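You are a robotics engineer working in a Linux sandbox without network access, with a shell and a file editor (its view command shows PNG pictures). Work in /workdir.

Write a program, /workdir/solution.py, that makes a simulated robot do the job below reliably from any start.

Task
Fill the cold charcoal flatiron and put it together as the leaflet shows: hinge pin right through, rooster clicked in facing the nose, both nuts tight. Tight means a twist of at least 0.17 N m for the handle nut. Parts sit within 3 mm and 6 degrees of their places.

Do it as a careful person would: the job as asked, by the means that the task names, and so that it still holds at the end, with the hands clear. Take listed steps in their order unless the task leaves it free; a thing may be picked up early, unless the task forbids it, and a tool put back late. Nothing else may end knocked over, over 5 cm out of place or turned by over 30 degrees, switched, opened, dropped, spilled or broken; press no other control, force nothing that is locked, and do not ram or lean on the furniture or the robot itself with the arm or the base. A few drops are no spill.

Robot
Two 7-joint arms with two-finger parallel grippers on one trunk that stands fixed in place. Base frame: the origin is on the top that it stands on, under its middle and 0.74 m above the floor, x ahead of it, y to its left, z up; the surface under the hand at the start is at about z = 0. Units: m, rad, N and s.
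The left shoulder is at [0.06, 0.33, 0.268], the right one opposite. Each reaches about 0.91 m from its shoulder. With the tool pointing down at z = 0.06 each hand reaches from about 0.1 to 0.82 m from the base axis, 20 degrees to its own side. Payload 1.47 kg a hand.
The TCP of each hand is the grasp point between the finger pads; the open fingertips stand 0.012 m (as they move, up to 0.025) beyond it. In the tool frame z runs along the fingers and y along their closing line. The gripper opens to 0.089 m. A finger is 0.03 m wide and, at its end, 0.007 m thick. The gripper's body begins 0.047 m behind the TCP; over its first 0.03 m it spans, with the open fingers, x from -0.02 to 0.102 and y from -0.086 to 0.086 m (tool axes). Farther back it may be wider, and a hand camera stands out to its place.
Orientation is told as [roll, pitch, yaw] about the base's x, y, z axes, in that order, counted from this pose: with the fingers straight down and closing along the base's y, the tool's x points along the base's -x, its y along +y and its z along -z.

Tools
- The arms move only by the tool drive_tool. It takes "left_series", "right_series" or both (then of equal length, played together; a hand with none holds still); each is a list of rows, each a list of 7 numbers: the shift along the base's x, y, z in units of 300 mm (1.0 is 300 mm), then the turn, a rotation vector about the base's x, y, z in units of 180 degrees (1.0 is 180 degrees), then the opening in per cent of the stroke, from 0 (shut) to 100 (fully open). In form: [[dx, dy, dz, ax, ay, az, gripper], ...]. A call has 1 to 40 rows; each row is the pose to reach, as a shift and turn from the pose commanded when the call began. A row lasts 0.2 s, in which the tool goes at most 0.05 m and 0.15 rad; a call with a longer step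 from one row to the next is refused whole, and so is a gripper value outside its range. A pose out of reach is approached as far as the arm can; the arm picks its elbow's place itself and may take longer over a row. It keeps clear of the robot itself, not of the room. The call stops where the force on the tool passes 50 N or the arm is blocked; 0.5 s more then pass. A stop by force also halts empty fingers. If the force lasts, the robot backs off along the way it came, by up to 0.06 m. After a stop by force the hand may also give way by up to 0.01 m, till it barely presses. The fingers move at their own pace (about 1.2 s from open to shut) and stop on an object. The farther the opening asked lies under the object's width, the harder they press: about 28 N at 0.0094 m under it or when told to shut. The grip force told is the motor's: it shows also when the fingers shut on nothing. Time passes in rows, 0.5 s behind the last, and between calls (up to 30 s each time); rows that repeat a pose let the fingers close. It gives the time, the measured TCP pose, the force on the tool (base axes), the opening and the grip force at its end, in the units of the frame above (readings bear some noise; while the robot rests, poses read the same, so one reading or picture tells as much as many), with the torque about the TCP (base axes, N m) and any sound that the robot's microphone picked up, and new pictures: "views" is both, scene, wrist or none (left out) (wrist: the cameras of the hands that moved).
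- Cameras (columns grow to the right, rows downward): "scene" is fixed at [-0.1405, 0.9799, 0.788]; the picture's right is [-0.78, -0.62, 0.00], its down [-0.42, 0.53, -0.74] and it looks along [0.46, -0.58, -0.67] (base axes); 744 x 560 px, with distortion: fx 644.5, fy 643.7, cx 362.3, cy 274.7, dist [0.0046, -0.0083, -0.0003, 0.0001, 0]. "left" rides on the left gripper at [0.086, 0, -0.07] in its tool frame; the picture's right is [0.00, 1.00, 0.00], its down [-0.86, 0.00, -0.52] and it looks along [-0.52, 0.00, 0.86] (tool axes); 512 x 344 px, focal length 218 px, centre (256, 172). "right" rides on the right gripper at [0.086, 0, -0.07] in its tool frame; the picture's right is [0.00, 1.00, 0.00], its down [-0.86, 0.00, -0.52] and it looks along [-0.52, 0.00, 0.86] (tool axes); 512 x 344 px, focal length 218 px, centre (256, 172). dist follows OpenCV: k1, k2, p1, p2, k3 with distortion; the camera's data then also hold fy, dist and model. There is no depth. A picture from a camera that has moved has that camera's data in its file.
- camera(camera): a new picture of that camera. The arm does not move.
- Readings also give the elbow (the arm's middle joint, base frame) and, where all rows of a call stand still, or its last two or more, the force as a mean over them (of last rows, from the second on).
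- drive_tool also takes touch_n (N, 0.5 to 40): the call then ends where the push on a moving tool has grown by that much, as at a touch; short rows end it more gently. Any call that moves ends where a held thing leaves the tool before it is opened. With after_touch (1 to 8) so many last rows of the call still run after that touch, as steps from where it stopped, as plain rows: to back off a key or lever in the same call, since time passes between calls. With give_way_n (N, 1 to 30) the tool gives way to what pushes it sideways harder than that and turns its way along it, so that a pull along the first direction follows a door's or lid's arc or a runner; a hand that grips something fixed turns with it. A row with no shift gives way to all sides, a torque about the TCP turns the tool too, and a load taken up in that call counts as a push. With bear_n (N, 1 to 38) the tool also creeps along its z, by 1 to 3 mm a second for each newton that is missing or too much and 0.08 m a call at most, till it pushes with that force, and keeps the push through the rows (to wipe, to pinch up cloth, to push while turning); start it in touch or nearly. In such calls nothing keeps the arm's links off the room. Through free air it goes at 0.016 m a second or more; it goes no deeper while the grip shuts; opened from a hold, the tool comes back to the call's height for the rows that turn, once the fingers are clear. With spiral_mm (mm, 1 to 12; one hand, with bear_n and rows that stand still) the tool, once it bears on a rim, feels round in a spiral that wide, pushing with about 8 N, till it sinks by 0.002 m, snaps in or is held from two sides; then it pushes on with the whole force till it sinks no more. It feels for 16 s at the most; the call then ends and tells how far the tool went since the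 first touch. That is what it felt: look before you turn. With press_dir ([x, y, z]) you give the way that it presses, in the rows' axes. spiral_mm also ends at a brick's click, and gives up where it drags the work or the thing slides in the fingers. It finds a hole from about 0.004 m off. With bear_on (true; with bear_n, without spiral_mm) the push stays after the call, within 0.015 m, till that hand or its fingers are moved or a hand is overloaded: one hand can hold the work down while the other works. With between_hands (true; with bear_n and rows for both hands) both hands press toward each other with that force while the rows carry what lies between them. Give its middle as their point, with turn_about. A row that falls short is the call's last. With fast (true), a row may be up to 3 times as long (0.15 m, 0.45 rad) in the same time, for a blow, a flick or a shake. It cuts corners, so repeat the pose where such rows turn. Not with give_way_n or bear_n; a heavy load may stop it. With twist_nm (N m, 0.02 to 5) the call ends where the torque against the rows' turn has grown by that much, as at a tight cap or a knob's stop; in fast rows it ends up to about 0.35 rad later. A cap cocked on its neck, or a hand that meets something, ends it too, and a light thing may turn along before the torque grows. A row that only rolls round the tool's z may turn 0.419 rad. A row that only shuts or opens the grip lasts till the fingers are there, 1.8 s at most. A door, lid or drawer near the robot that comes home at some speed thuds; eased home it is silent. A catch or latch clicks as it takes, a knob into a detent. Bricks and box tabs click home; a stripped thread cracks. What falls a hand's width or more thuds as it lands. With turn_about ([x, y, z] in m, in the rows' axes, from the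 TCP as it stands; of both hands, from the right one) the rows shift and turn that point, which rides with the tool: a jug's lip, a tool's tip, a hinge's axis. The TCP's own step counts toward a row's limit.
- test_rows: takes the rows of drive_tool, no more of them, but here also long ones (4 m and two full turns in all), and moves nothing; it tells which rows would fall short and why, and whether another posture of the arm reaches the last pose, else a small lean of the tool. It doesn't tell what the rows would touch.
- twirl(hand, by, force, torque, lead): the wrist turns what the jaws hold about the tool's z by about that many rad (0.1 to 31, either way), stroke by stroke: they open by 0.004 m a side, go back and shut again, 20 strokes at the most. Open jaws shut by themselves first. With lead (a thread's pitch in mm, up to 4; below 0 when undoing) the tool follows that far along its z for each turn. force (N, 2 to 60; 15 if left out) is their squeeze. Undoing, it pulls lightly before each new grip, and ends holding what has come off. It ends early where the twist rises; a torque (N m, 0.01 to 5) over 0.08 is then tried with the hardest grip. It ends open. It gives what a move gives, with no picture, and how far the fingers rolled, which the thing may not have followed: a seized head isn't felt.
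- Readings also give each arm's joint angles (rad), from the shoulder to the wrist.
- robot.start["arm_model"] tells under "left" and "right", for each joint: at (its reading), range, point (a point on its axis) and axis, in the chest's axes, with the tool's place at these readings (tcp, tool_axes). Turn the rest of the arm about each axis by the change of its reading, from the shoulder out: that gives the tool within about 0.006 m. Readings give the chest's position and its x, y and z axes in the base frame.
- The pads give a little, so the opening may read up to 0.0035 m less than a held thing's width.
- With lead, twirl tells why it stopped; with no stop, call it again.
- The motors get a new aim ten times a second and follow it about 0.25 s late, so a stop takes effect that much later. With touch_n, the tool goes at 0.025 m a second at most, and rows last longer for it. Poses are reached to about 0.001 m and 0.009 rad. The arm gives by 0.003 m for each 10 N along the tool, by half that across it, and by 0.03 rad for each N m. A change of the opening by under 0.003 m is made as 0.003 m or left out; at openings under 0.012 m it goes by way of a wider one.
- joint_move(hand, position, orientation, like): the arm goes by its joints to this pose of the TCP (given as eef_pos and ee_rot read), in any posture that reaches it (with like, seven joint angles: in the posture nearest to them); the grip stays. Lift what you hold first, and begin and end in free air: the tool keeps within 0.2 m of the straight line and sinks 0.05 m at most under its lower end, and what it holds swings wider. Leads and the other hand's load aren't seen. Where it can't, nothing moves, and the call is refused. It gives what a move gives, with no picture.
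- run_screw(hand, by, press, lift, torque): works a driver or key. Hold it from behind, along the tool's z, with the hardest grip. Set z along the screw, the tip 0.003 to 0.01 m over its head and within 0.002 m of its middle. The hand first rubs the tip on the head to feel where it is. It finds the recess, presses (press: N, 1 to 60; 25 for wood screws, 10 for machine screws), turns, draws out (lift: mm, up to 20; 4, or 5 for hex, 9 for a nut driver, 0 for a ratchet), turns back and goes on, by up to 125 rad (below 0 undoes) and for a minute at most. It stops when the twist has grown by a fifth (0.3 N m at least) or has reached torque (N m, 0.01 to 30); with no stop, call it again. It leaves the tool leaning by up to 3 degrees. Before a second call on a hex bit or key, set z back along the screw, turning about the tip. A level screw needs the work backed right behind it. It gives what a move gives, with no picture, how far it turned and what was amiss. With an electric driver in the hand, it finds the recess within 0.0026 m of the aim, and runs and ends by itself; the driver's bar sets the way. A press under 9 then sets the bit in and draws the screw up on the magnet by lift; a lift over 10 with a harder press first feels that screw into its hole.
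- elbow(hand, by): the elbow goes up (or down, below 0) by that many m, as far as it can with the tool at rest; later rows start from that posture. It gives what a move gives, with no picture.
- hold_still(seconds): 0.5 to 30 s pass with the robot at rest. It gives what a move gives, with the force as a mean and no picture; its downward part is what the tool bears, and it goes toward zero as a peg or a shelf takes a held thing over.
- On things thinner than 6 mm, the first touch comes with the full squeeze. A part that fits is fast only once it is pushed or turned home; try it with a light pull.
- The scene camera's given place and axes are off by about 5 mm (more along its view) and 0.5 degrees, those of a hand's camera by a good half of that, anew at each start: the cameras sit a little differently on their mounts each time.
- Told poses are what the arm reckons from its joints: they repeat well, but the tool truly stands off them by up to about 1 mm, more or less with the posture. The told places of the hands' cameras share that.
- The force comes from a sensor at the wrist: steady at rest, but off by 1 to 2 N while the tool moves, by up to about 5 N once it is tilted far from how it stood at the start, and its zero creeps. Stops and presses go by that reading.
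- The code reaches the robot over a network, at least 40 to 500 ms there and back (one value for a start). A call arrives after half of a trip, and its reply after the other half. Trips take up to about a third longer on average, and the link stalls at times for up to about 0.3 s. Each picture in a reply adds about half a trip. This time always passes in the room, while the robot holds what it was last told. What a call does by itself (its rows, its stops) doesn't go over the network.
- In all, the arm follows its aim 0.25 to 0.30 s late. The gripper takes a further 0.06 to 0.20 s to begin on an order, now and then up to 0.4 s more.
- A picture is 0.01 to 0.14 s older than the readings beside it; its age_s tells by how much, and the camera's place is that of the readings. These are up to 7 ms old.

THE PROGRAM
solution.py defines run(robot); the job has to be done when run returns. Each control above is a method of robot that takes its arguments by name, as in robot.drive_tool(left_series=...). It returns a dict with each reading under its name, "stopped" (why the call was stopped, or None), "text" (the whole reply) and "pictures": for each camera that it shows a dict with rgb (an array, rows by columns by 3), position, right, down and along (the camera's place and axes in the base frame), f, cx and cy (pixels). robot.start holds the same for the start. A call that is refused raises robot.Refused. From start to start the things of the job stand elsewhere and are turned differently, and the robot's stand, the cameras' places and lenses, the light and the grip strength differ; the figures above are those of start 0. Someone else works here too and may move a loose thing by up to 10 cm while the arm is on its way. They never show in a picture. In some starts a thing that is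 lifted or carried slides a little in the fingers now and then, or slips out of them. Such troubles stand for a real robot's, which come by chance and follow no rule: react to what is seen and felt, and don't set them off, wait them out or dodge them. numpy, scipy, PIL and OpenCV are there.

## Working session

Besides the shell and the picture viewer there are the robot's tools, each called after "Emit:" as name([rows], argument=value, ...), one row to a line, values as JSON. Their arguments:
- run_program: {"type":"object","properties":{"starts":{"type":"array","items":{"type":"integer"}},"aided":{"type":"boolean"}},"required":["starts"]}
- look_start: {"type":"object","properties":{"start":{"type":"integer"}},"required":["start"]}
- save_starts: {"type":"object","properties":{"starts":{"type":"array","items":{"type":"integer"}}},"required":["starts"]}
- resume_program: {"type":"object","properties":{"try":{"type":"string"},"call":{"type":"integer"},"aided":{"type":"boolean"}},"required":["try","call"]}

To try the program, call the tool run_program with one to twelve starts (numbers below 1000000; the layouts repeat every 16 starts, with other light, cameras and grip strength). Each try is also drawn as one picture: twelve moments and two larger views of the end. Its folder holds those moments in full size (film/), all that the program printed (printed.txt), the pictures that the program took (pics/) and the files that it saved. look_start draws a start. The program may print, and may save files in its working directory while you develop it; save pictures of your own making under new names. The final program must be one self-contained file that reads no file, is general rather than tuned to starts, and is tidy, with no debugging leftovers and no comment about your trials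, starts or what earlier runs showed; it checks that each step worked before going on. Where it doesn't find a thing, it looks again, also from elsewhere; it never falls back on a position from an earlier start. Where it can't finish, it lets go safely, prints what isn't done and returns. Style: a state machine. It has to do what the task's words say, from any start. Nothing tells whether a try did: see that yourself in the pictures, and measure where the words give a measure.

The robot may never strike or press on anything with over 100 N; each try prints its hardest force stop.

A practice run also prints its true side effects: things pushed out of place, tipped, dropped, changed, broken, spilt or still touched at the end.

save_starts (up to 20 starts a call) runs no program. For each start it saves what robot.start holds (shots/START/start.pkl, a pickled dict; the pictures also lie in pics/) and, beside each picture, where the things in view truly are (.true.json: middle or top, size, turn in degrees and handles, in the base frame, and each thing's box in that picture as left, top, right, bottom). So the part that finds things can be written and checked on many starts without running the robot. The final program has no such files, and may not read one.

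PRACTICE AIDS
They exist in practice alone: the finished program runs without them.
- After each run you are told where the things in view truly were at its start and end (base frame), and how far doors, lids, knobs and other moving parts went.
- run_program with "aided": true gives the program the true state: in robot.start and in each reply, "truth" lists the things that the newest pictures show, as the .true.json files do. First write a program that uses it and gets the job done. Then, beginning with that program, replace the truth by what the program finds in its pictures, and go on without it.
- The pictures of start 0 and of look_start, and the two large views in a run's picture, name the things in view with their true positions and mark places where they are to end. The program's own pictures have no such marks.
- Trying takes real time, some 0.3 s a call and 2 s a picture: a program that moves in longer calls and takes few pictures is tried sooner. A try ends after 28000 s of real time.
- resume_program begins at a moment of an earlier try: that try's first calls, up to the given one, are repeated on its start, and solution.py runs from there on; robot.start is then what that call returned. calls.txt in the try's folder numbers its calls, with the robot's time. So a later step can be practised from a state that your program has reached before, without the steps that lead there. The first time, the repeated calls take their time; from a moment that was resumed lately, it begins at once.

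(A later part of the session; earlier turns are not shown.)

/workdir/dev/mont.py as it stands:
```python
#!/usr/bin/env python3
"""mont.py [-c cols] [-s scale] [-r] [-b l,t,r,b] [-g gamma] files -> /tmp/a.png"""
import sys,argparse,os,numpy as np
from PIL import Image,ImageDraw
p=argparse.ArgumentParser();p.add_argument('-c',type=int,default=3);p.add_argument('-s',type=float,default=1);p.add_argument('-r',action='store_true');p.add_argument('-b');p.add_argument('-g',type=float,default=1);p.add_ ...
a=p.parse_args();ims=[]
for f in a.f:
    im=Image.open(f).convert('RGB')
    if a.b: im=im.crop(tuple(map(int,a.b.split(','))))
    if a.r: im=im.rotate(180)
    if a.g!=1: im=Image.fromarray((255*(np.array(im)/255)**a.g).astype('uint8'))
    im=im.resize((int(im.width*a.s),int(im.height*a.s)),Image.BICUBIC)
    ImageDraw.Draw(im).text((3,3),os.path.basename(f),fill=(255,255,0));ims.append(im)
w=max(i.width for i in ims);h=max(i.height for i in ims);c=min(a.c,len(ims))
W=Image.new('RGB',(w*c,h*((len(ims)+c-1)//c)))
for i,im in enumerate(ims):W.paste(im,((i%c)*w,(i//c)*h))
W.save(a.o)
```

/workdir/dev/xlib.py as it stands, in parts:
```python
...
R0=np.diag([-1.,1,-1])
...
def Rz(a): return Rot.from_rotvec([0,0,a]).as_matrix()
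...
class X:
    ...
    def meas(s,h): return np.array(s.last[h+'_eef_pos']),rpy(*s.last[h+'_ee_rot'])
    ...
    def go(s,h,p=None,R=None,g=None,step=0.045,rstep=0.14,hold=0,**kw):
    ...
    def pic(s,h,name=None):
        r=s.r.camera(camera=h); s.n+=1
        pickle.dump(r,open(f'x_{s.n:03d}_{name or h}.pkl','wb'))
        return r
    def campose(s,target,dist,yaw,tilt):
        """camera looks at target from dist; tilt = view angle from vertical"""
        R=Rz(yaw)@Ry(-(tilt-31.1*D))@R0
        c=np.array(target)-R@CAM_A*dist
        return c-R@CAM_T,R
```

View /tmp/a.png

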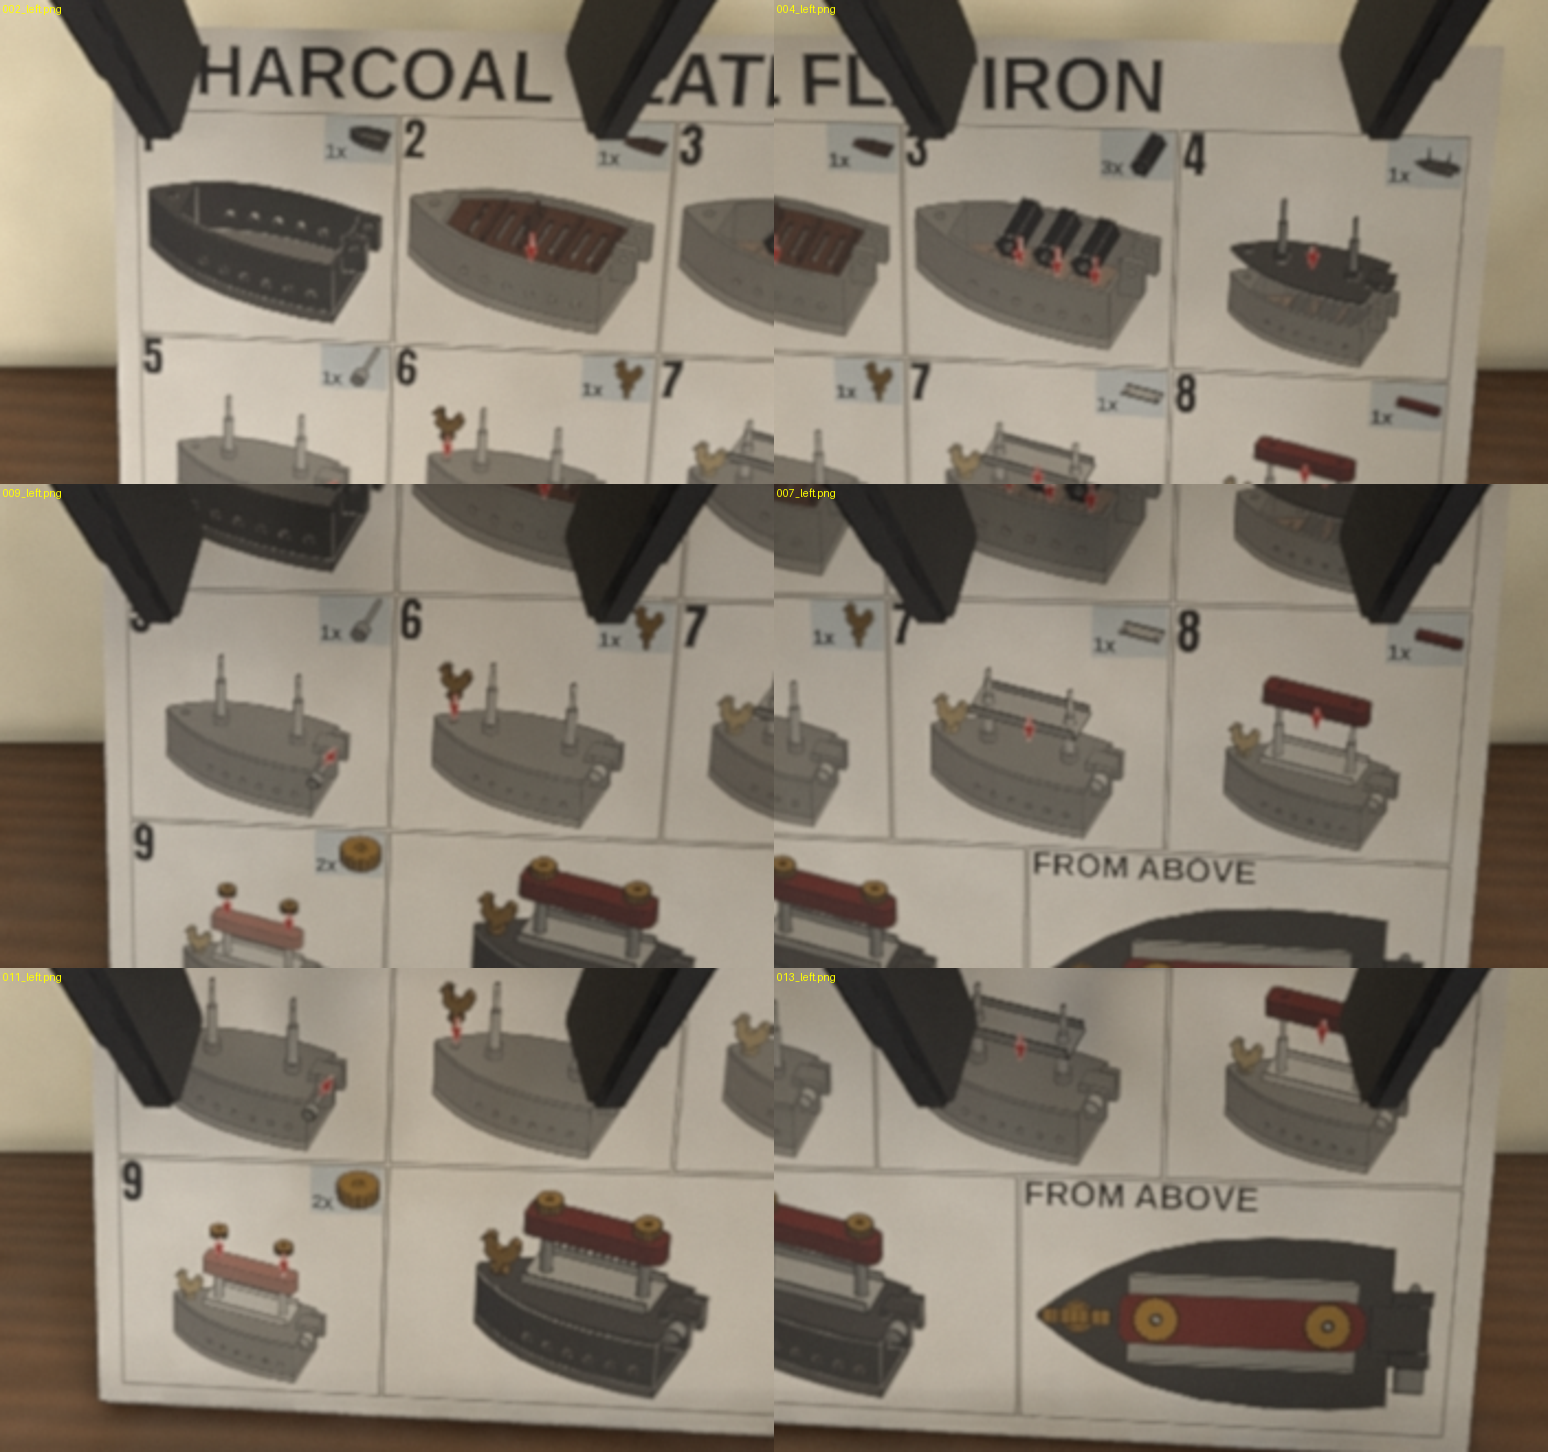

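```bash
cd /workdir; cat >> dev/xlib.py <<'EOF'
    def az(s,h,p): return np.arctan2(p[1]-(0.33 if h=='left' else -0.33),p[0]-0.06)
    def split(s,R):
        z=R[:,2]; ax=np.cross([0,0,-1.],z); n=np.linalg.norm(ax)
        t=ax/n*np.arctan2(n,-z[2]) if n>1e-9 else np.zeros(3)
        Y=Rot.from_rotvec(-t).as_matrix()@R@R0
        return np.arctan2(Y[1,0],Y[0,0]),t
    def travel(s,h,p,R,zmin=None):
        p=np.array(p,float); p0,Ra=s.cmd[h]
        y0,t0=s.split(Ra); y1,t1=s.split(R)
        j7=s.last[h+'_joint angles'][6]; rel=(j7 if h=='left' else -j7)-np.pi
        y0+=2*np.pi*np.round((s.az(h,p0)+rel-y0)/2/np.pi)
        y1=s.az(h,p)+(y1-s.az(h,p))%(2*np.pi)-2*np.pi
        w=[(p0,y0,t0)]
        if zmin:
            w+=[(np.r_[p0[:2],max(p0[2],zmin)],y0,t0),(np.r_[p[:2],max(p[2],zmin)],y1,t1)]
        w.append((p,y1,t1)); P=[]
        for a,b in zip(w,w[1:]):
            n=int(np.ceil(max(np.linalg.norm(a[0]-b[0])/0.045,(abs(a[1]-b[1])+np.linalg.norm(a[2]-b[2]))/0.14)))
            for i in range(1,n+1):
                u=i/n; P.append((a[0]+u*(b[0]-a[0]),Rot.from_rotvec(a[2]+u*(b[2]-a[2])).as_matrix()@Rz(a[1]+u*(b[1]-a[1]))@R0))
        mk=lambda L,p0,Ra:[[*map(float,(q-p0)/0.3),*map(float,Rot.from_matrix(Q@Ra.T).as_rotvec()/np.pi),float(s.g[h])] for q,Q in L]
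        t=s.r.test_rows(**{h+'_series':mk(P[::-3][::-1],p0,Ra)})
        if 'short' in t['text']:
            print('skip',t['text']); return False
        while P:
            L,P=P[:40],P[40:]
            s.last=s.r.drive_tool(**{h+'_series':mk(L,*s.cmd[h])}); s.cmd[h]=L[-1]
            m=s.meas(h)
            if s.last['stopped'] or np.linalg.norm(m[0]-L[-1][0])>0.003:
                print('STOP',s.last['text']); s.cmd[h]=m; return False
        return True
EOF
cat > dev/e2.py <<'EOF'
def run(robot):
    x=X(robot)
    def orbit(h,name,tg,views,zmin):
        for dist,yaw,tilt in views:
            p,R=x.campose(tg,dist,yaw*D,tilt*D)
            if x.travel(h,p,R,zmin):
                x.go(h); x.pic(h,name); print(x.n,name,dist,yaw,tilt,x.last[h+'_joint angles'])
    V=lambda d:[(d,-90,0),(d,-90,50),(d,-135,31),(d,-180,0),(d,-180,50),(d,-225,31),(d,-270,0),(d,-270,50)]
    orbit('right','lid',[0.218,0.058,0.04],V(0.21)+[(0.17,-200,75),(0.2,-110,75)],0.2)
    orbit('right','handle',[0.377,0.025,0.02],V(0.15),0.17)
    orbit('right','nut',[0.465,-0.026,0.016],[(0.125,-90,0),(0.10,-90,31),(0.07,-180,60)],0.17)
    x.travel('right',[0.35,-0.3,0.3],Rz(-2)@R0,0.25)
    orbit('left','body',[0.292,0.299,0.06],V(0.18),0.17)
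    orbit('left','nose',[0.292,0.38,0.07],[(0.13,-90,0),(0.11,-90,31)],0.17)
    orbit('left','hinge',[0.292,0.205,0.08],[(0.14,-270,0),(0.11,-270,31),(0.11,-180,31),(0.08,-180,60),(0.07,-180,85),(0.08,-270,70)],0.2)
    orbit('left','grate',[0.199,0.522,0.02],V(0.16)+[(0.12,-234,72),(0.13,-144,72)],0.17)
    orbit('left','rooster',[0.452,0.516,0.017],[(0.13,-90,0),(0.1,-90,31),(0.1,-30,31),(0.08,-30,60),(0.08,-120,60),(0.1,-270,31)],0.17)
    orbit('left','briq',[0.31,0.577,0.021],[(0.14,-90,0),(0.09,-90,60)],0.17)
    orbit('left','pin',[0.422,0.145,0.026],[(0.13,-90,0),(0.1,0,31),(0.07,0,60),(0.08,-270,60)],0.2)
EOF
cat dev/xlib.py dev/e2.py > solution.py
```

```text
(no output)
```

Emit:
run_program(starts=[2])

```text
start 2: the program ran to its end; ended at 274 s after 217 calls; force stops 0; side effects: none; picture: runs/004_start2/film.png
truly, at the start (base frame, m): fire grate middle [0.199, 0.522, 0.023], turned 36.0 degrees; charcoal briquette middle [0.389, 0.446, 0.021], turned -46.0 degrees; charcoal briquette middle [0.31, 0.577, 0.021], turned -176.0 degrees; charcoal briquette middle [0.208, 0.285, 0.021], turned -21.0 degrees; flatiron lid middle [0.218, 0.058, 0.061], turned 69.0 degrees; hinge pin middle [0.422, 0.145, 0.026], turned -90.0 degrees; heat shield middle [0.423, 0.218, 0.015], turned 179.0 degrees; wooden handle middle [0.377, 0.025, 0.02], turned -90.0 degrees; rooster latch middle [0.452, 0.516, 0.017], turned 151.0 degrees; handle nut middle [0.516, -0.004, 0.007], turned -73.0 degrees; handle nut middle [0.465, -0.026, 0.016], turned -95.0 degrees; charcoal flatiron leaflet middle [0.618, 0.316, 0.133], turned -93.0 degrees; charcoal flatiron work board middle [0.342, 0.3, 0.017], turned -90.0 degrees; flatiron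 body middle [0.292, 0.299, 0.05], turned -90.0 degrees
truly, at the end (base frame, m): fire grate middle [0.199, 0.522, 0.023], turned 36.0 degrees; charcoal briquette middle [0.375, 0.43, 0.021], turned -50.0 degrees; charcoal briquette middle [0.31, 0.577, 0.021], turned -176.0 degrees; charcoal briquette middle [0.208, 0.285, 0.021], turned -21.0 degrees; flatiron lid middle [0.218, 0.058, 0.061], turned 69.0 degrees; hinge pin middle [0.422, 0.145, 0.026], turned -90.0 degrees; heat shield middle [0.423, 0.218, 0.015], turned 179.0 degrees; wooden handle middle [0.377, 0.025, 0.02], turned -90.0 degrees; rooster latch middle [0.452, 0.516, 0.017], turned 151.0 degrees; charcoal flatiron work board middle [0.342, 0.3, 0.017], turned -90.0 degrees; flatiron body middle [0.292, 0.299, 0.05], turned -90.0 degrees; charcoal flatiron leaflet middle [0.618, 0.316, 0.133], turned -93.0 degrees
0.006 m and 0.419 rad; another posture of the arm reaches the last pose)
skip left hand would fall short: row 9, 10 (row 9: the arm would meet the robot's body; short by 0.003 m and 1.134 rad; another posture of the arm reaches the last pose)
30 hinge 0.11 -180 31 [0.639, -0.67, -0.106, 2.995, -0.091, 0.813, 0.616]
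31 hinge 0.08 -180 60 [0.693, -0.222, -0.291, 2.662, 0.145, 1.161, 0.335]
32 hinge 0.07 -180 85 [0.682, 0.178, -0.375, 2.334, 0.286, 1.573, 0.138]
33 hinge 0.08 -270 70 [0.932, -0.161, -0.157, 2.646, -0.52, 1.223, -0.466]
skip left hand would fall short: row 10 (row 10: joint 2, 4 at its end (1 is at the shoulder); short by 0.057 m and 0.0 rad; another posture of the arm reaches the last pose)
34 grate 0.16 -90 50 [-0.012, -0.536, -1.141, 2.717, -0.374, 1.011, 0.801]
35 grate 0.16 -135 31 [-0.164, -0.922, -0.958, 2.974, -0.871, 1.021, 0.463]
36 grate 0.16 -180 0 [-0.789, -1.593, -1.613, 3.11, -1.203, 1.23, -0.89]
37 grate 0.16 -180 50 [0.243, -0.515, -0.991, 2.749, -0.696, 1.115, -0.175]
38 grate 0.16 -225 31 [0.042, -1.196, -1.157, 2.927, -1.089, 1.285, -0.946]
39 grate 0.16 -270 0 [0.424, -1.408, -1.518, 2.433, -0.908, 1.634, -1.862]
40 grate 0.16 -270 50 [0.199, -1.773, -1.204, 3.163, -1.531, 1.822, -1.424]
41 grate 0.12 -234 72 [0.78, -0.681, -1.222, 2.916, -1.297, 1.447, -0.325]
42 grate 0.13 -144 72 [1.073, -0.555, -1.873, 2.381, -0.539, 1.433, 0.3]
43 rooster 0.13 -90 0 [0.471, 0.244, -0.658, 2.473, -0.84, 0.536, 2.147]
44 rooster 0.1 -90 31 [0.454, 0.311, -0.785, 2.416, 0.417, 0.545, 0.899]
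45 rooster 0.1 -30 31 [0.379, 0.403, -0.744, 2.286, 0.483, 0.609, 1.888]
46 rooster 0.08 -30 60 [1.627, -0.464, -2.124, 2.503, 0.4, 0.164, 1.635]
47 rooster 0.08 -120 60 [0.291, 0.623, -0.883, 2.044, 0.703, 1.299, 0.035]
48 rooster 0.1 -270 31 [0.209, 0.377, -0.702, 2.307, 0.445, 0.586, -2.405]
49 briq 0.14 -90 0 [-0.44, -0.168, -0.131, 2.854, -1.309, 0.487, 2.199]
50 briq 0.09 -90 60 [0.007, 0.304, -0.909, 2.382, 0.607, 1.098, 0.211]
51 pin 0.13 -90 0 [0.37, 0.435, 0.396, 2.058, -0.599, 1.169, 2.716]
skip left hand would fall short: row 11, 12, 13, 14 (row 11: joint 2, 7 at its end (1 is at the shoulder); short by 0.002 m and 0.908 rad; another posture of the arm reaches the last pose)
skip left hand would fall short: row 11, 12, 13, 14, 15, 16 (row 11: joint 2, 7 at its end (1 is at the shoulder); short by 0.001 m and 0.977 rad; another posture of the arm reaches the last pose)
52 pin 0.08 -270 60 [0.201, 0.291, 0.389, 2.283, -0.634, 0.995, -0.518]
```

```bash
cd /workdir; cut -c1-300 runs/004_start2/printed.txt
```

```text
1 lid 0.21 -90 0 [0.99, -0.374, 0.18, 2.817, 0.984, 0.318, -1.286]
2 lid 0.21 -90 50 [0.749, 0.415, 0.6, 1.815, -0.305, 1.319, -0.094]
3 lid 0.21 -135 31 [0.616, 0.005, 0.548, 2.276, 0.0, 0.862, 0.38]
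4 lid 0.21 -180 0 [0.394, -0.222, 1.087, 2.485, -0.506, 0.768, 1.848]
5 lid 0.21 -180 50 [0.478, 0.188, 0.482, 2.103, 0.208, 1.068, 0.84]
6 lid 0.21 -225 31 [0.51, -0.108, 0.618, 2.381, 0.082, 0.852, 1.857]
7 lid 0.21 -270 0 [0.86, 0.511, 0.529, 1.653, -0.337, 1.593, 3.06]
8 lid 0.21 -270 50 [0.796, -0.384, 0.316, 2.78, 0.569, 0.499, 2.206]
9 lid 0.17 -200 75 [0.801, 0.332, -0.07, 2.121, 0.731, 1.225, 0.634]
10 lid 0.2 -110 75 [1.1, 0.986, 0.19, 0.979, -0.134, 1.957, 0.047]
11 handle 0.15 -90 0 [0.712, 0.133, 0.007, 2.485, 1.23, 0.422, -1.977]
12 handle 0.15 -90 50 [0.826, 0.445, 0.127, 1.88, -0.272, 1.112, -0.464]
13 handle 0.15 -135 31 [0.75, 0.223, 0.093, 2.234, -0.033, 0.686, 0.079]
14 handle 0.15 -180 0 [0.74, 0.164, 0.274, 2.443, -1.185, 0.539, 2.053]
15 handle 0.15 -180 50 [0.661, 0.424, 0.077, 1.915, 0.22, 1.061, 0.604]
16 handle 0.15 -225 31 [0.805, 0.246, 0.054, 2.204, -0.021, 0.691, 1.66]
17 handle 0.15 -270 0 [1.03, 0.672, -0.014, 1.567, -0.276, 1.379, 2.705]
18 handle 0.15 -270 50 [0.799, 0.143, -0.009, 2.423, 0.627, 0.403, 1.803]
skip right hand would fall short: row 9, 10 (row 9: joint 7 at its end (1 is at the shoulder); short by 0.003 m and 1.204 rad; another posture of the arm reaches the last pose)
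19 nut 0.1 -90 31 [0.7, 0.38, -0.113, 2.175, 0.08, 0.592, -1.042]
20 nut 0.07 -180 60 [0.749, 0.609, -0.194, 1.792, 0.398, 1.222, 0.335]
21 body 0.18 -90 0 [-0.065, -0.546, 0.73, 2.756, -0.115, 1.107, 2.171]
22 body 0.18 -90 50 [-0.04, -0.726, -0.269, 2.925, 0.169, 1.009, 1.239]
23 body 0.18 -135 31 [0.176, -0.777, -0.07, 2.927, -0.063, 0.988, 0.944]
skip left hand would fall short: row 4 (row 4: joint 2, 4 at its end (1 is at the shoulder); short by 0.036 m and 0.209 rad; another posture of the arm reaches the last pose)
24 body 0.18 -180 50 [0.37, -0.297, -0.271, 2.58, -0.044, 1.178, 0.143]
25 body 0.18 -225 31 [0.459, -0.799, -0.326, 2.916, -0.276, 1.011, -0.412]
26 body 0.18 -270 0 [0.545, -1.054, -1.103, 2.868, -0.401, 1.103, -1.536]
27 body 0.18 -270 50 [0.731, -0.585, -0.216, 2.819, -0.44, 1.121, -0.771]
28 nose 0.13 -90 0 [-0.084, -0.529, 0.503, 2.951, -0.346, 0.883, 2.155]
29 nose 0.11 -90 31 [-0.014, -0.667, -0.098, 3.028, -0.091, 0.78, 1.546]
skip left hand would fall short: row 11 (row 11: joint 2, 7 at its end (1 is at the shoulder); short by 0.006 m and 0.419 rad; another posture of the arm reaches the last pose)
skip left hand would fall short: row 9, 10 (row 9: the arm would meet the robot's body; short by 0.003 m and 1.134 rad; another posture of the arm reaches the last pose)
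30 hinge 0.11 -180 31 [0.639, -0.67, -0.106, 2.995, -0.091, 0.813, 0.616]
31 hinge 0.08 -180 60 [0.693, -0.222, -0.291, 2.662, 0.145, 1.161, 0.335]
32 hinge 0.07 -180 85 [0.682, 0.178, -0.375, 2.334, 0.286, 1.573, 0.138]
33 hinge 0.08 -270 70 [0.932, -0.161, -0.157, 2.646, -0.52, 1.223, -0.466]
skip left hand would fall short: row 10 (row 10: joint 2, 4 at its end (1 is at the shoulder); short by 0.057 m and 0.0 rad; another posture of the arm reaches the last pose)
34 grate 0.16 -90 50 [-0.012, -0.536, -1.141, 2.717, -0.374, 1.011, 0.801]
35 grate 0.16 -135 31 [-0.164, -0.922, -0.958, 2.974, -0.871, 1.021, 0.463]
36 grate 0.16 -180 0 [-0.789, -1.593, -1.613, 3.11, -1.203, 1.23, -0.89]
37 grate 0.16 -180 50 [0.243, -0.515, -0.991, 2.749, -0.696, 1.115, -0.175]
38 grate 0.16 -225 31 [0.042, -1.196, -1.157, 2.927, -1.089, 1.285, -0.946]
39 grate 0.16 -270 0 [0.424, -1.408, -1.518, 2.433, -0.908, 1.634, -1.862]
40 grate 0.16 -270 50 [0.199, -1.773, -1.204, 3.163, -1.531, 1.822, -1.424]
41 grate 0.12 -234 72 [0.78, -0.681, -1.222, 2.916, -1.297, 1.447, -0.325]
42 grate 0.13 -144 72 [1.073, -0.555, -1.873, 2.381, -0.539, 1.433, 0.3]
43 rooster 0.13 -90 0 [0.471, 0.244, -0.658, 2.473, -0.84, 0.536, 2.147]
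44 rooster 0.1 -90 31 [0.454, 0.311, -0.785, 2.416, 0.417, 0.545, 0.899]
45 rooster 0.1 -30 31 [0.379, 0.403, -0.744, 2.286, 0.483, 0.609, 1.888]
46 rooster 0.08 -30 60 [1.627, -0.464, -2.124, 2.503, 0.4, 0.164, 1.635]
47 rooster 0.08 -120 60 [0.291, 0.623, -0.883, 2.044, 0.703, 1.299, 0.035]
48 rooster 0.1 -270 31 [0.209, 0.377, -0.702, 2.307, 0.445, 0.586, -2.405]
49 briq 0.14 -90 0 [-0.44, -0.168, -0.131, 2.854, -1.309, 0.487, 2.199]
50 briq 0.09 -90 60 [0.007, 0.304, -0.909, 2.382, 0.607, 1.098, 0.211]
51 pin 0.13 -90 0 [0.37, 0.435, 0.396, 2.058, -0.599, 1.169, 2.716]
skip left hand would fall short: row 11, 12, 13, 14 (row 11: joint 2, 7 at its end (1 is at the shoulder); short by 0.002 m and 0.908 rad; another posture of the arm reaches the last pose)
skip left hand would fall short: row 11, 12, 13, 14, 15, 16 (row 11: joint 2, 7 at its end (1 is at the shoulder); short by 0.001 m and 0.977 rad; another posture of the arm reaches the last pose)
52 pin 0.08 -270 60 [0.201, 0.291, 0.389, 2.283, -0.634, 0.995, -0.518]
```

```bash
cd /workdir; mkdir -p data/a; python3 -c "
import pickle,glob,os
from PIL import Image
for f in sorted(glob.glob('runs/004_start2/x_*.pkl')):
    r=pickle.load(open(f,'rb')); p=list(r['pictures'].values())[0]
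    Image.fromarray(p['rgb']).save('data/a/'+os.path.basename(f)[3:-4]+'.png')
"; dev/mont.py -g 0.7 data/a/{21,22,23,24,26,27,28,29,30,31,32,33}*.png; dev/mont.py -g 0.7 -o /tmp/b.png data/a/{01,02,04,05,09,10,11,12,14,19,20,50}*.png
```

```text
(no output)
```

View /tmp/a.png

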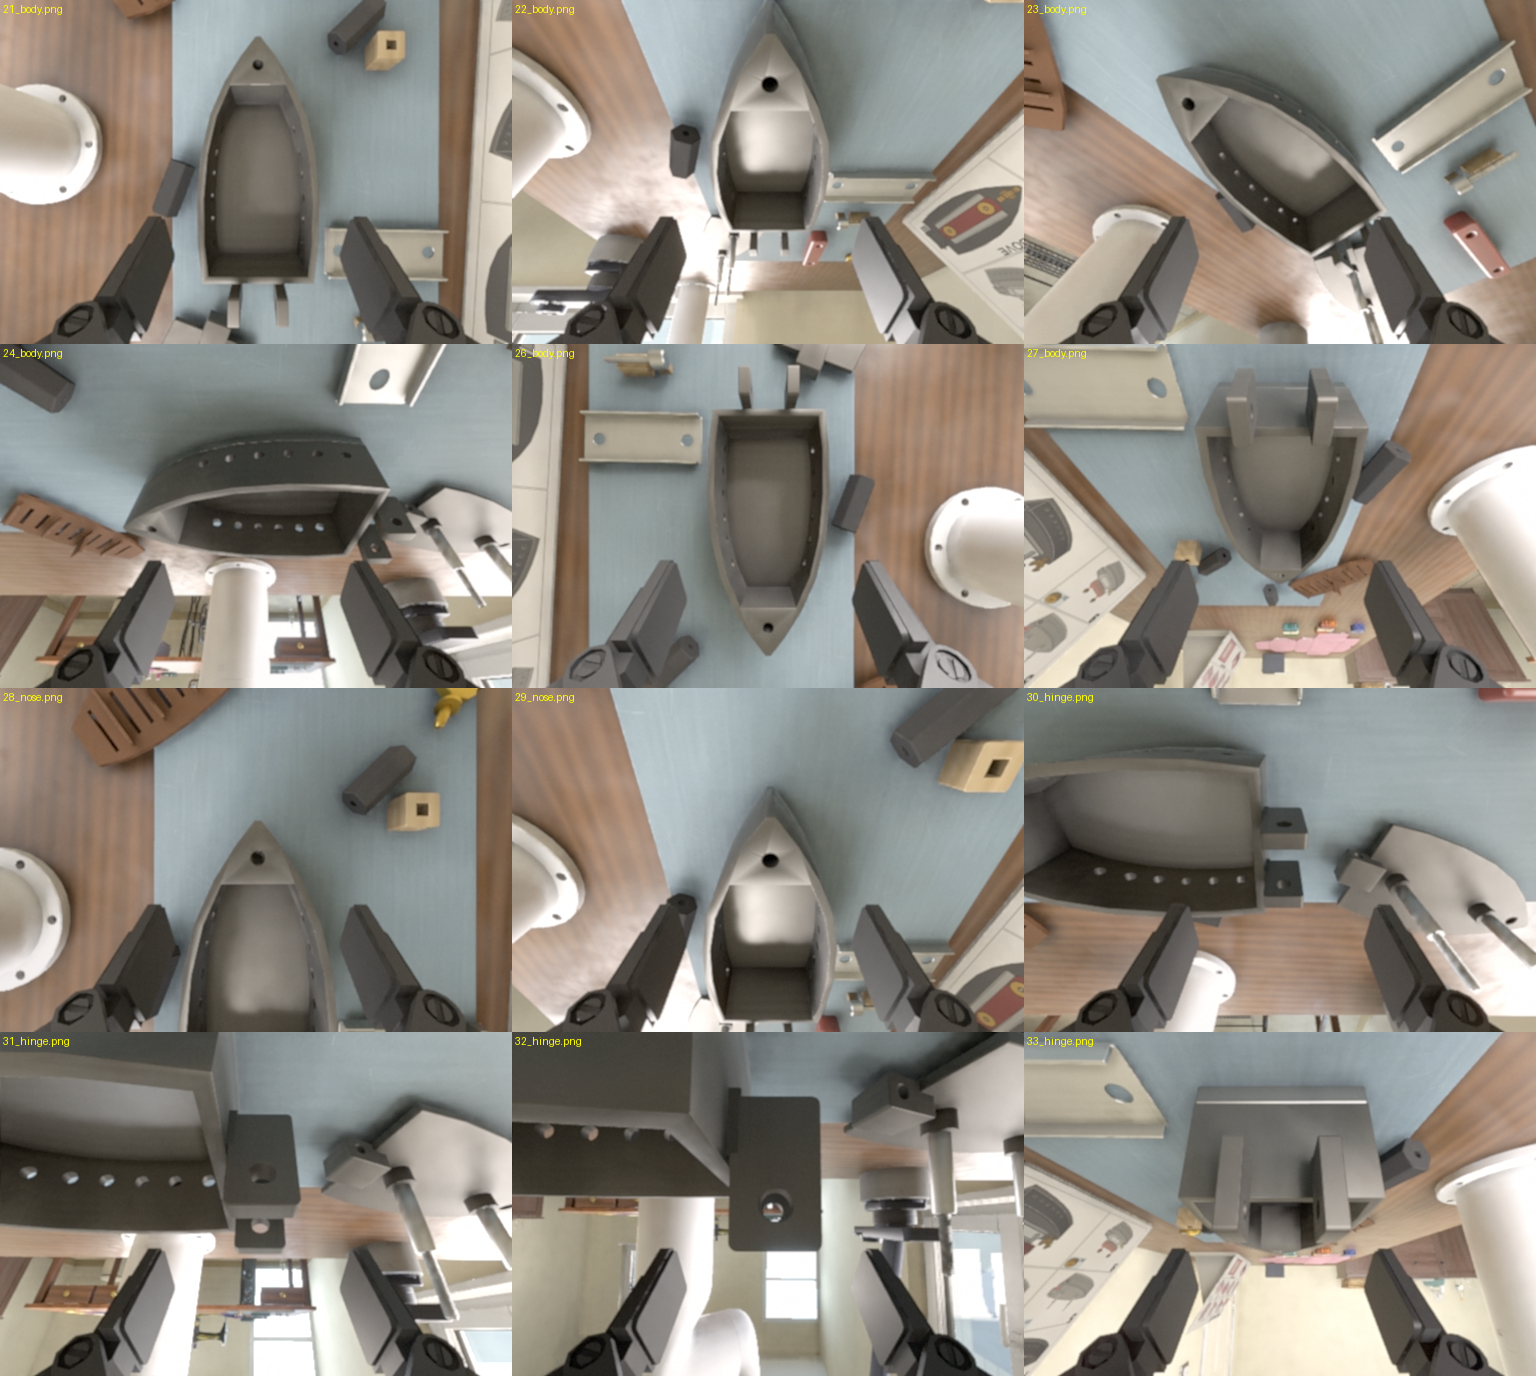

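View /tmp/b.png

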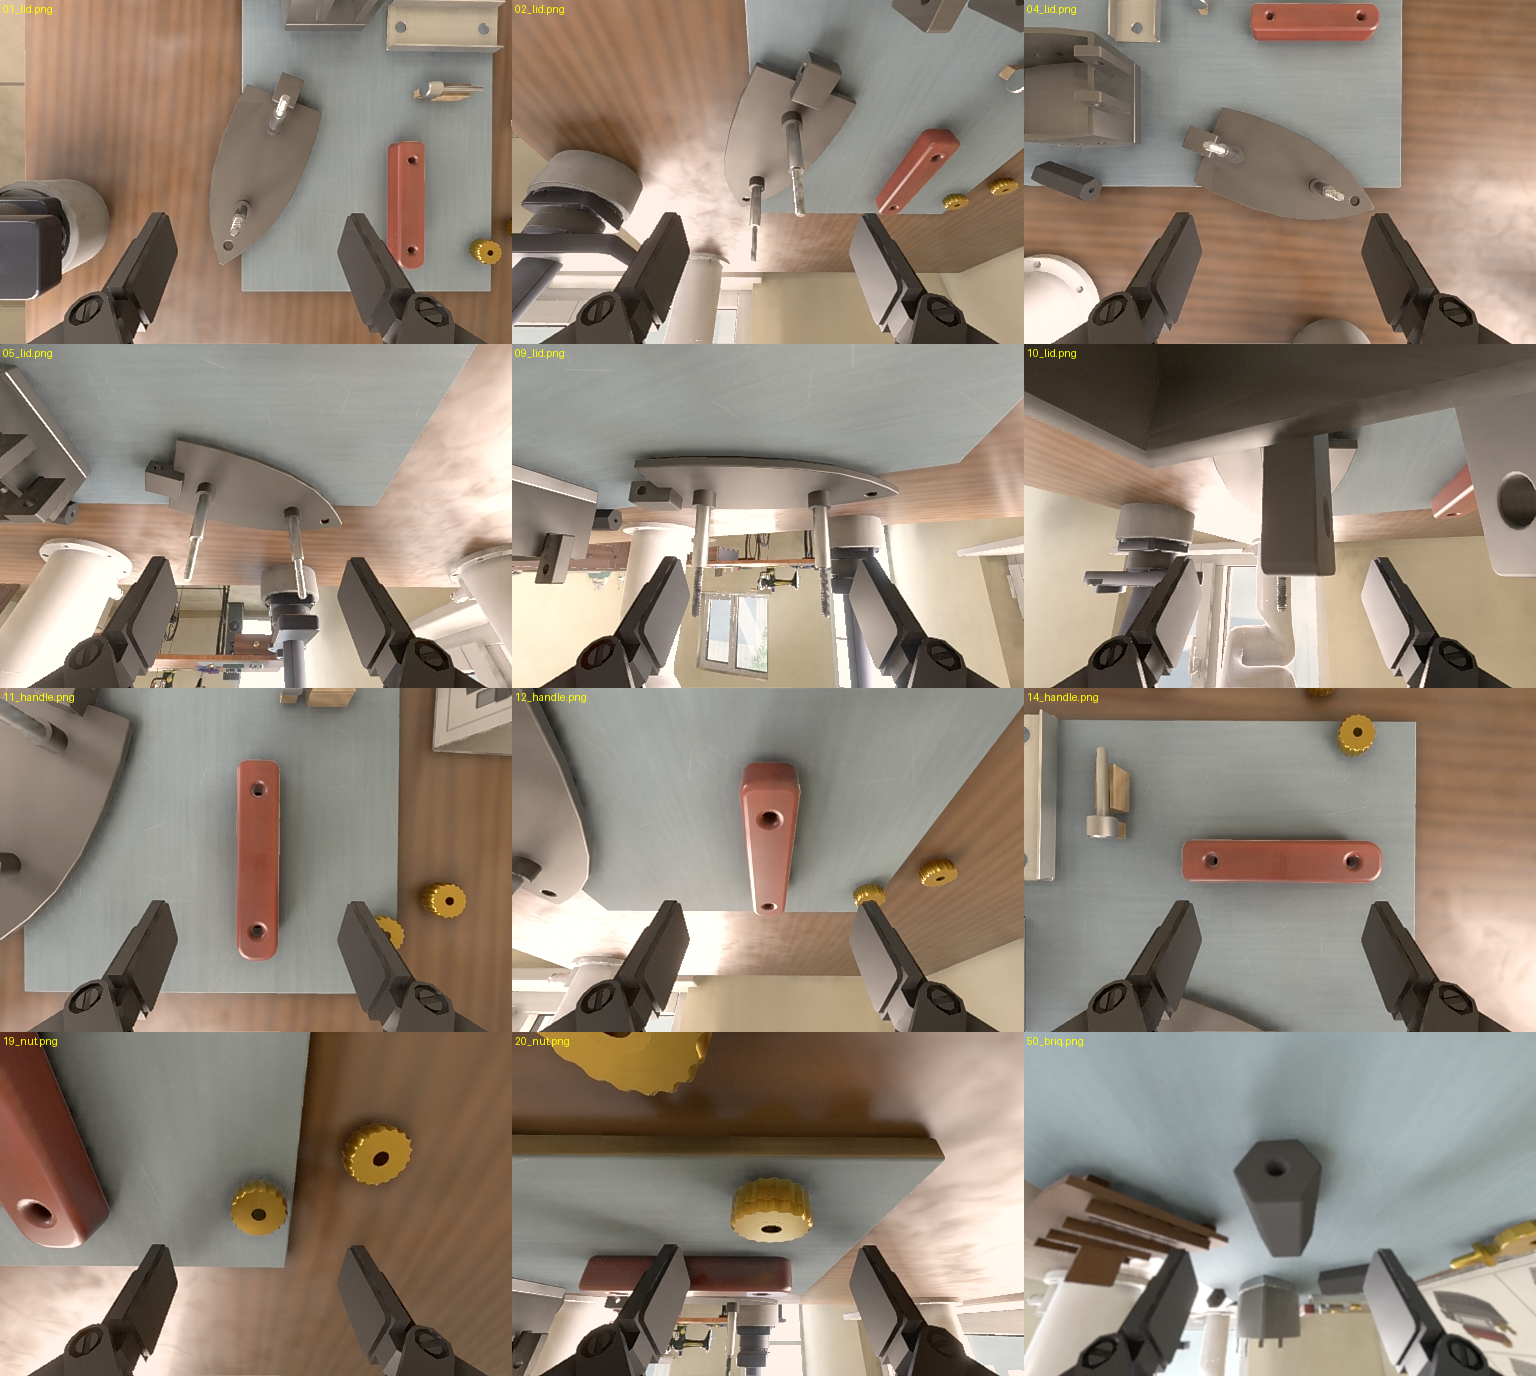

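```bash
cd /workdir; dev/mont.py -g 0.7 data/a/{36,39,37,41,42,43,44,45,46,47,51,52}*.png
```

```text
(no output)
```

View /tmp/a.png

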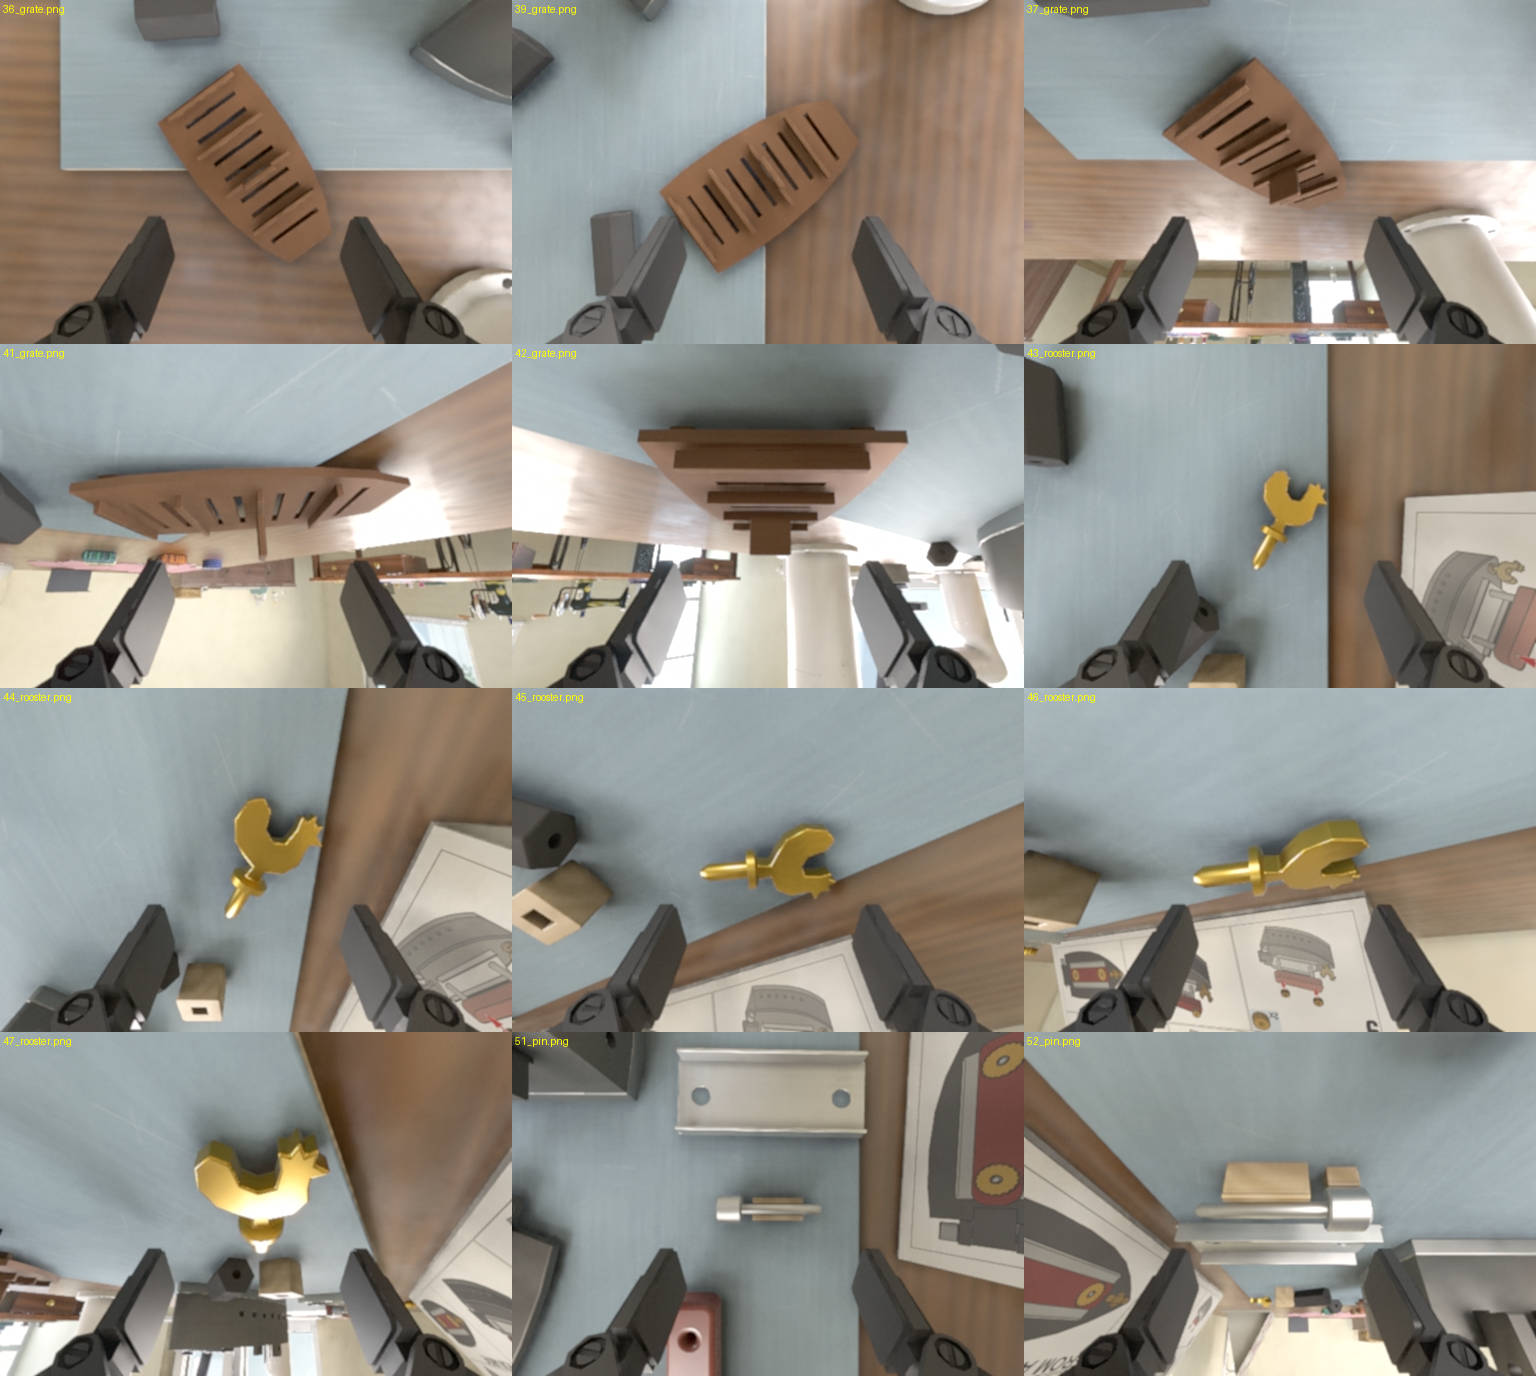

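```bash
cd /workdir; cat > dev/ba.py <<'EOF'
import pickle,glob,sys,numpy as np,cv2
from scipy.spatial.transform import Rotation as Rot
from scipy.optimize import least_squares
def load(d):
    V={}
    for f in sorted(glob.glob(d+'/x_*.pkl')):
        r=pickle.load(open(f,'rb')); h,p=list(r['pictures'].items())[0]
        R=np.c_[p['right'],p['down'],p['along']]; R=Rot.from_matrix(R).as_matrix()
        V[int(f.split('x_')[-1][:3])]=dict(h=h,rgb=p['rgb'],R=R,c=np.array(p['position']),f=p['f'],cx=p['cx'],cy=p['cy'],keys=list(p))
    return V
if __name__=='__main__':
  V=load('runs/004_start2'); print({k:V[1][k] for k in('f','cx','cy','keys')},V[30]['f'])
  sift=cv2.SIFT_create(contrastThreshold=0.01)
  for v in V.values():
    m=np.full((344,512),255,np.uint8); m[205:,:185]=0; m[205:,330:]=0
    k,d=sift.detectAndCompute(cv2.cvtColor(v['rgb'],cv2.COLOR_RGB2GRAY),m)
    v['k']=np.array([q.pt for q in k])-0.25; v['d']=d
  def rays(v,uv,x):
    n=(uv-[v['cx']-.5,v['cy']-.5])/(v['f']*(1+x[6])); n=n*(1+x[7]*(n**2).sum(1))[:,None]
    d=np.c_[n,np.ones(len(n))]@(v['R']@Rot.from_rotvec(x[3:6]).as_matrix()).T
    return v['c']+v['R']@x[:3],d/np.linalg.norm(d,axis=1)[:,None]
  def res(a,b,ua,ub,x):
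    ca,da=rays(a,ua,x); cb,db=rays(b,ub,x); t=cb-ca; t/=np.linalg.norm(t)
    na=np.cross(t,da); nb=np.cross(t,db)
    return 218*(na*db).sum(1)/np.sqrt((na**2).sum(1)+(nb**2).sum(1))
  out={}
  for h in('left','right'):
    I=[i for i in V if V[i]['h']==h]; M=[]
    for i in I:
      for j in I:
        if j<=i: continue
        m=[p for p,q in cv2.BFMatcher().knnMatch(V[i]['d'],V[j]['d'],k=2) if p.distance<0.7*q.distance]
        if len(m)<8: continue
        ua=V[i]['k'][[p.queryIdx for p in m]]; ub=V[j]['k'][[p.trainIdx for p in m]]
        ok=abs(res(V[i],V[j],ua,ub,np.zeros(8)))<6
        if ok.sum()>=10 and ok.mean()>.5: M.append((V[i],V[j],ua[ok],ub[ok]))
    for n in (6,8):
      F=lambda x:np.concatenate([res(*m,np.r_[x,np.zeros(8-n)]) for m in M])
      s=least_squares(F,np.zeros(n),loss='soft_l1',f_scale=.5,x_scale=.001)
      s=least_squares(F,s.x,loss='cauchy',f_scale=.4,x_scale=.001)
      print(h,len(M),len(s.fun),np.median(abs(F(np.zeros(n)))),np.median(abs(s.fun)),np.round(s.x*1000,2))
      if n==6: out[h]=s.x
  pickle.dump(out,open('data/he004.pkl','wb'))
EOF
time python3 dev/ba.py; python3 -c "
import pickle
for i in range(16):
    s=pickle.load(open(f'shots/{i}/start.pkl','rb'))
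    print(i,[(p['rgb'].shape[:2],p['f'],p['cx'],p['cy'],'dist' in p) for p in s['pictures'].values()], (s['pictures']['left']['position']-s['left_eef_pos']).round(4))
"; dev/mont.py -c 4 -s 0.75 shots/{0,1,2,3,4,5,6,7,8,9,10,11,12,13,14,15}/pics/000_right.png
```

```text
{'f': 217.9, 'cx': 256.0, 'cy': 172.0, 'keys': ['position', 'right', 'down', 'along', 'f', 'cx', 'cy', 'age_s', 'rgb']} 217.9
left 16 325 1.0196411202237072 0.40475709689792594 [ 0.28 -1.64  2.41  2.2  -5.24 -1.02]
left 16 325 1.0196411202237072 0.3913805844313113 [-0.1  -1.56  2.09  1.85 -3.81 -0.96  3.17 -0.47]
right 8 205 0.9449745033196743 0.19896370781647496 [ -1.68  -2.14   2.28  -3.99  -0.05 -19.75]
right 8 205 0.9449745033196743 0.1752373372957395 [ -1.53  -1.93   2.13  -3.38  -0.45 -18.58  17.26  24.48]
0 [((560, 744), 644.5, 362.3, 274.7, True), ((344, 512), 217.9, 256.0, 172.0, False), ((344, 512), 217.9, 256.0, 172.0, False)] [-0.0849  0.0001  0.0702]
1 [((560, 744), 769.3, 362.3, 274.7, True), ((344, 512), 217.9, 256.0, 172.0, False), ((344, 512), 217.9, 256.0, 172.0, False)] [-0.0862 -0.0016  0.0699]
2 [((560, 744), 650.1, 362.3, 274.7, True), ((344, 512), 217.9, 256.0, 172.0, False), ((344, 512), 217.9, 256.0, 172.0, False)] [-0.0878 -0.0003  0.0703]
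3 [((560, 744), 769.3, 362.3, 274.7, True), ((344, 512), 217.9, 256.0, 172.0, False), ((344, 512), 217.9, 256.0, 172.0, False)] [-0.0876  0.0003  0.0696]
4 [((560, 744), 645.6, 362.3, 274.7, True), ((344, 512), 217.9, 256.0, 172.0, False), ((344, 512), 217.9, 256.0, 172.0, False)] [-0.0867 -0.0013  0.0699]
5 [((560, 744), 769.3, 362.3, 274.7, True), ((344, 512), 217.9, 256.0, 172.0, False), ((344, 512), 217.9, 256.0, 172.0, False)] [-0.0849 -0.0005  0.0701]
6 [((560, 744), 703.9, 362.3, 274.7, True), ((344, 512), 217.9, 256.0, 172.0, False), ((344, 512), 217.9, 256.0, 172.0, False)] [-0.0874  0.0014  0.0696]
7 [((560, 744), 667.1, 362.3, 274.7, True), ((344, 512), 217.9, 256.0, 172.0, False), ((344, 512), 217.9, 256.0, 172.0, False)] [-0.0864 -0.0013  0.0696]
8 [((560, 744), 750.4, 362.3, 274.7, True), ((344, 512), 217.9, 256.0, 172.0, False), ((344, 512), 217.9, 256.0, 172.0, False)] [-0.0861  0.0015  0.07  ]
9 [((560, 744), 600.9, 362.3, 274.7, True), ((344, 512), 217.9, 256.0, 172.0, False), ((344, 512), 217.9, 256.0, 172.0, False)] [-0.0871  0.0004  0.0698]
10 [((560, 744), 751.1, 362.3, 274.7, True), ((344, 512), 217.9, 256.0, 172.0, False), ((344, 512), 217.9, 256.0, 172.0, False)] [-0.0861  0.0016  0.0702]
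11 [((560, 744), 657.8, 362.3, 274.7, True), ((344, 512), 217.9, 256.0, 172.0, False), ((344, 512), 217.9, 256.0, 172.0, False)] [-0.0847 -0.0004  0.0696]
12 [((560, 744), 769.3, 362.3, 274.7, True), ((344, 512), 217.9, 256.0, 172.0, False), ((344, 512), 217.9, 256.0, 172.0, False)] [-0.0871  0.0011  0.0703]
13 [((560, 744), 708.0, 362.3, 274.7, True), ((344, 512), 217.9, 256.0, 172.0, False), ((344, 512), 217.9, 256.0, 172.0, False)] [-0.0869  0.0012  0.0698]
14 [((560, 744), 745.1, 362.3, 274.7, True), ((344, 512), 217.9, 256.0, 172.0, False), ((344, 512), 217.9, 256.0, 172.0, False)] [-0.0855  0.0006  0.0699]
15 [((560, 744), 769.3, 362.3, 274.7, True), ((344, 512), 217.9, 256.0, 172.0, False), ((344, 512), 217.9, 256.0, 172.0, False)] [-0.0878  0.0001  0.07  ]
real	0m4.604s
user	0m5.519s
sys	0m0.452s
```

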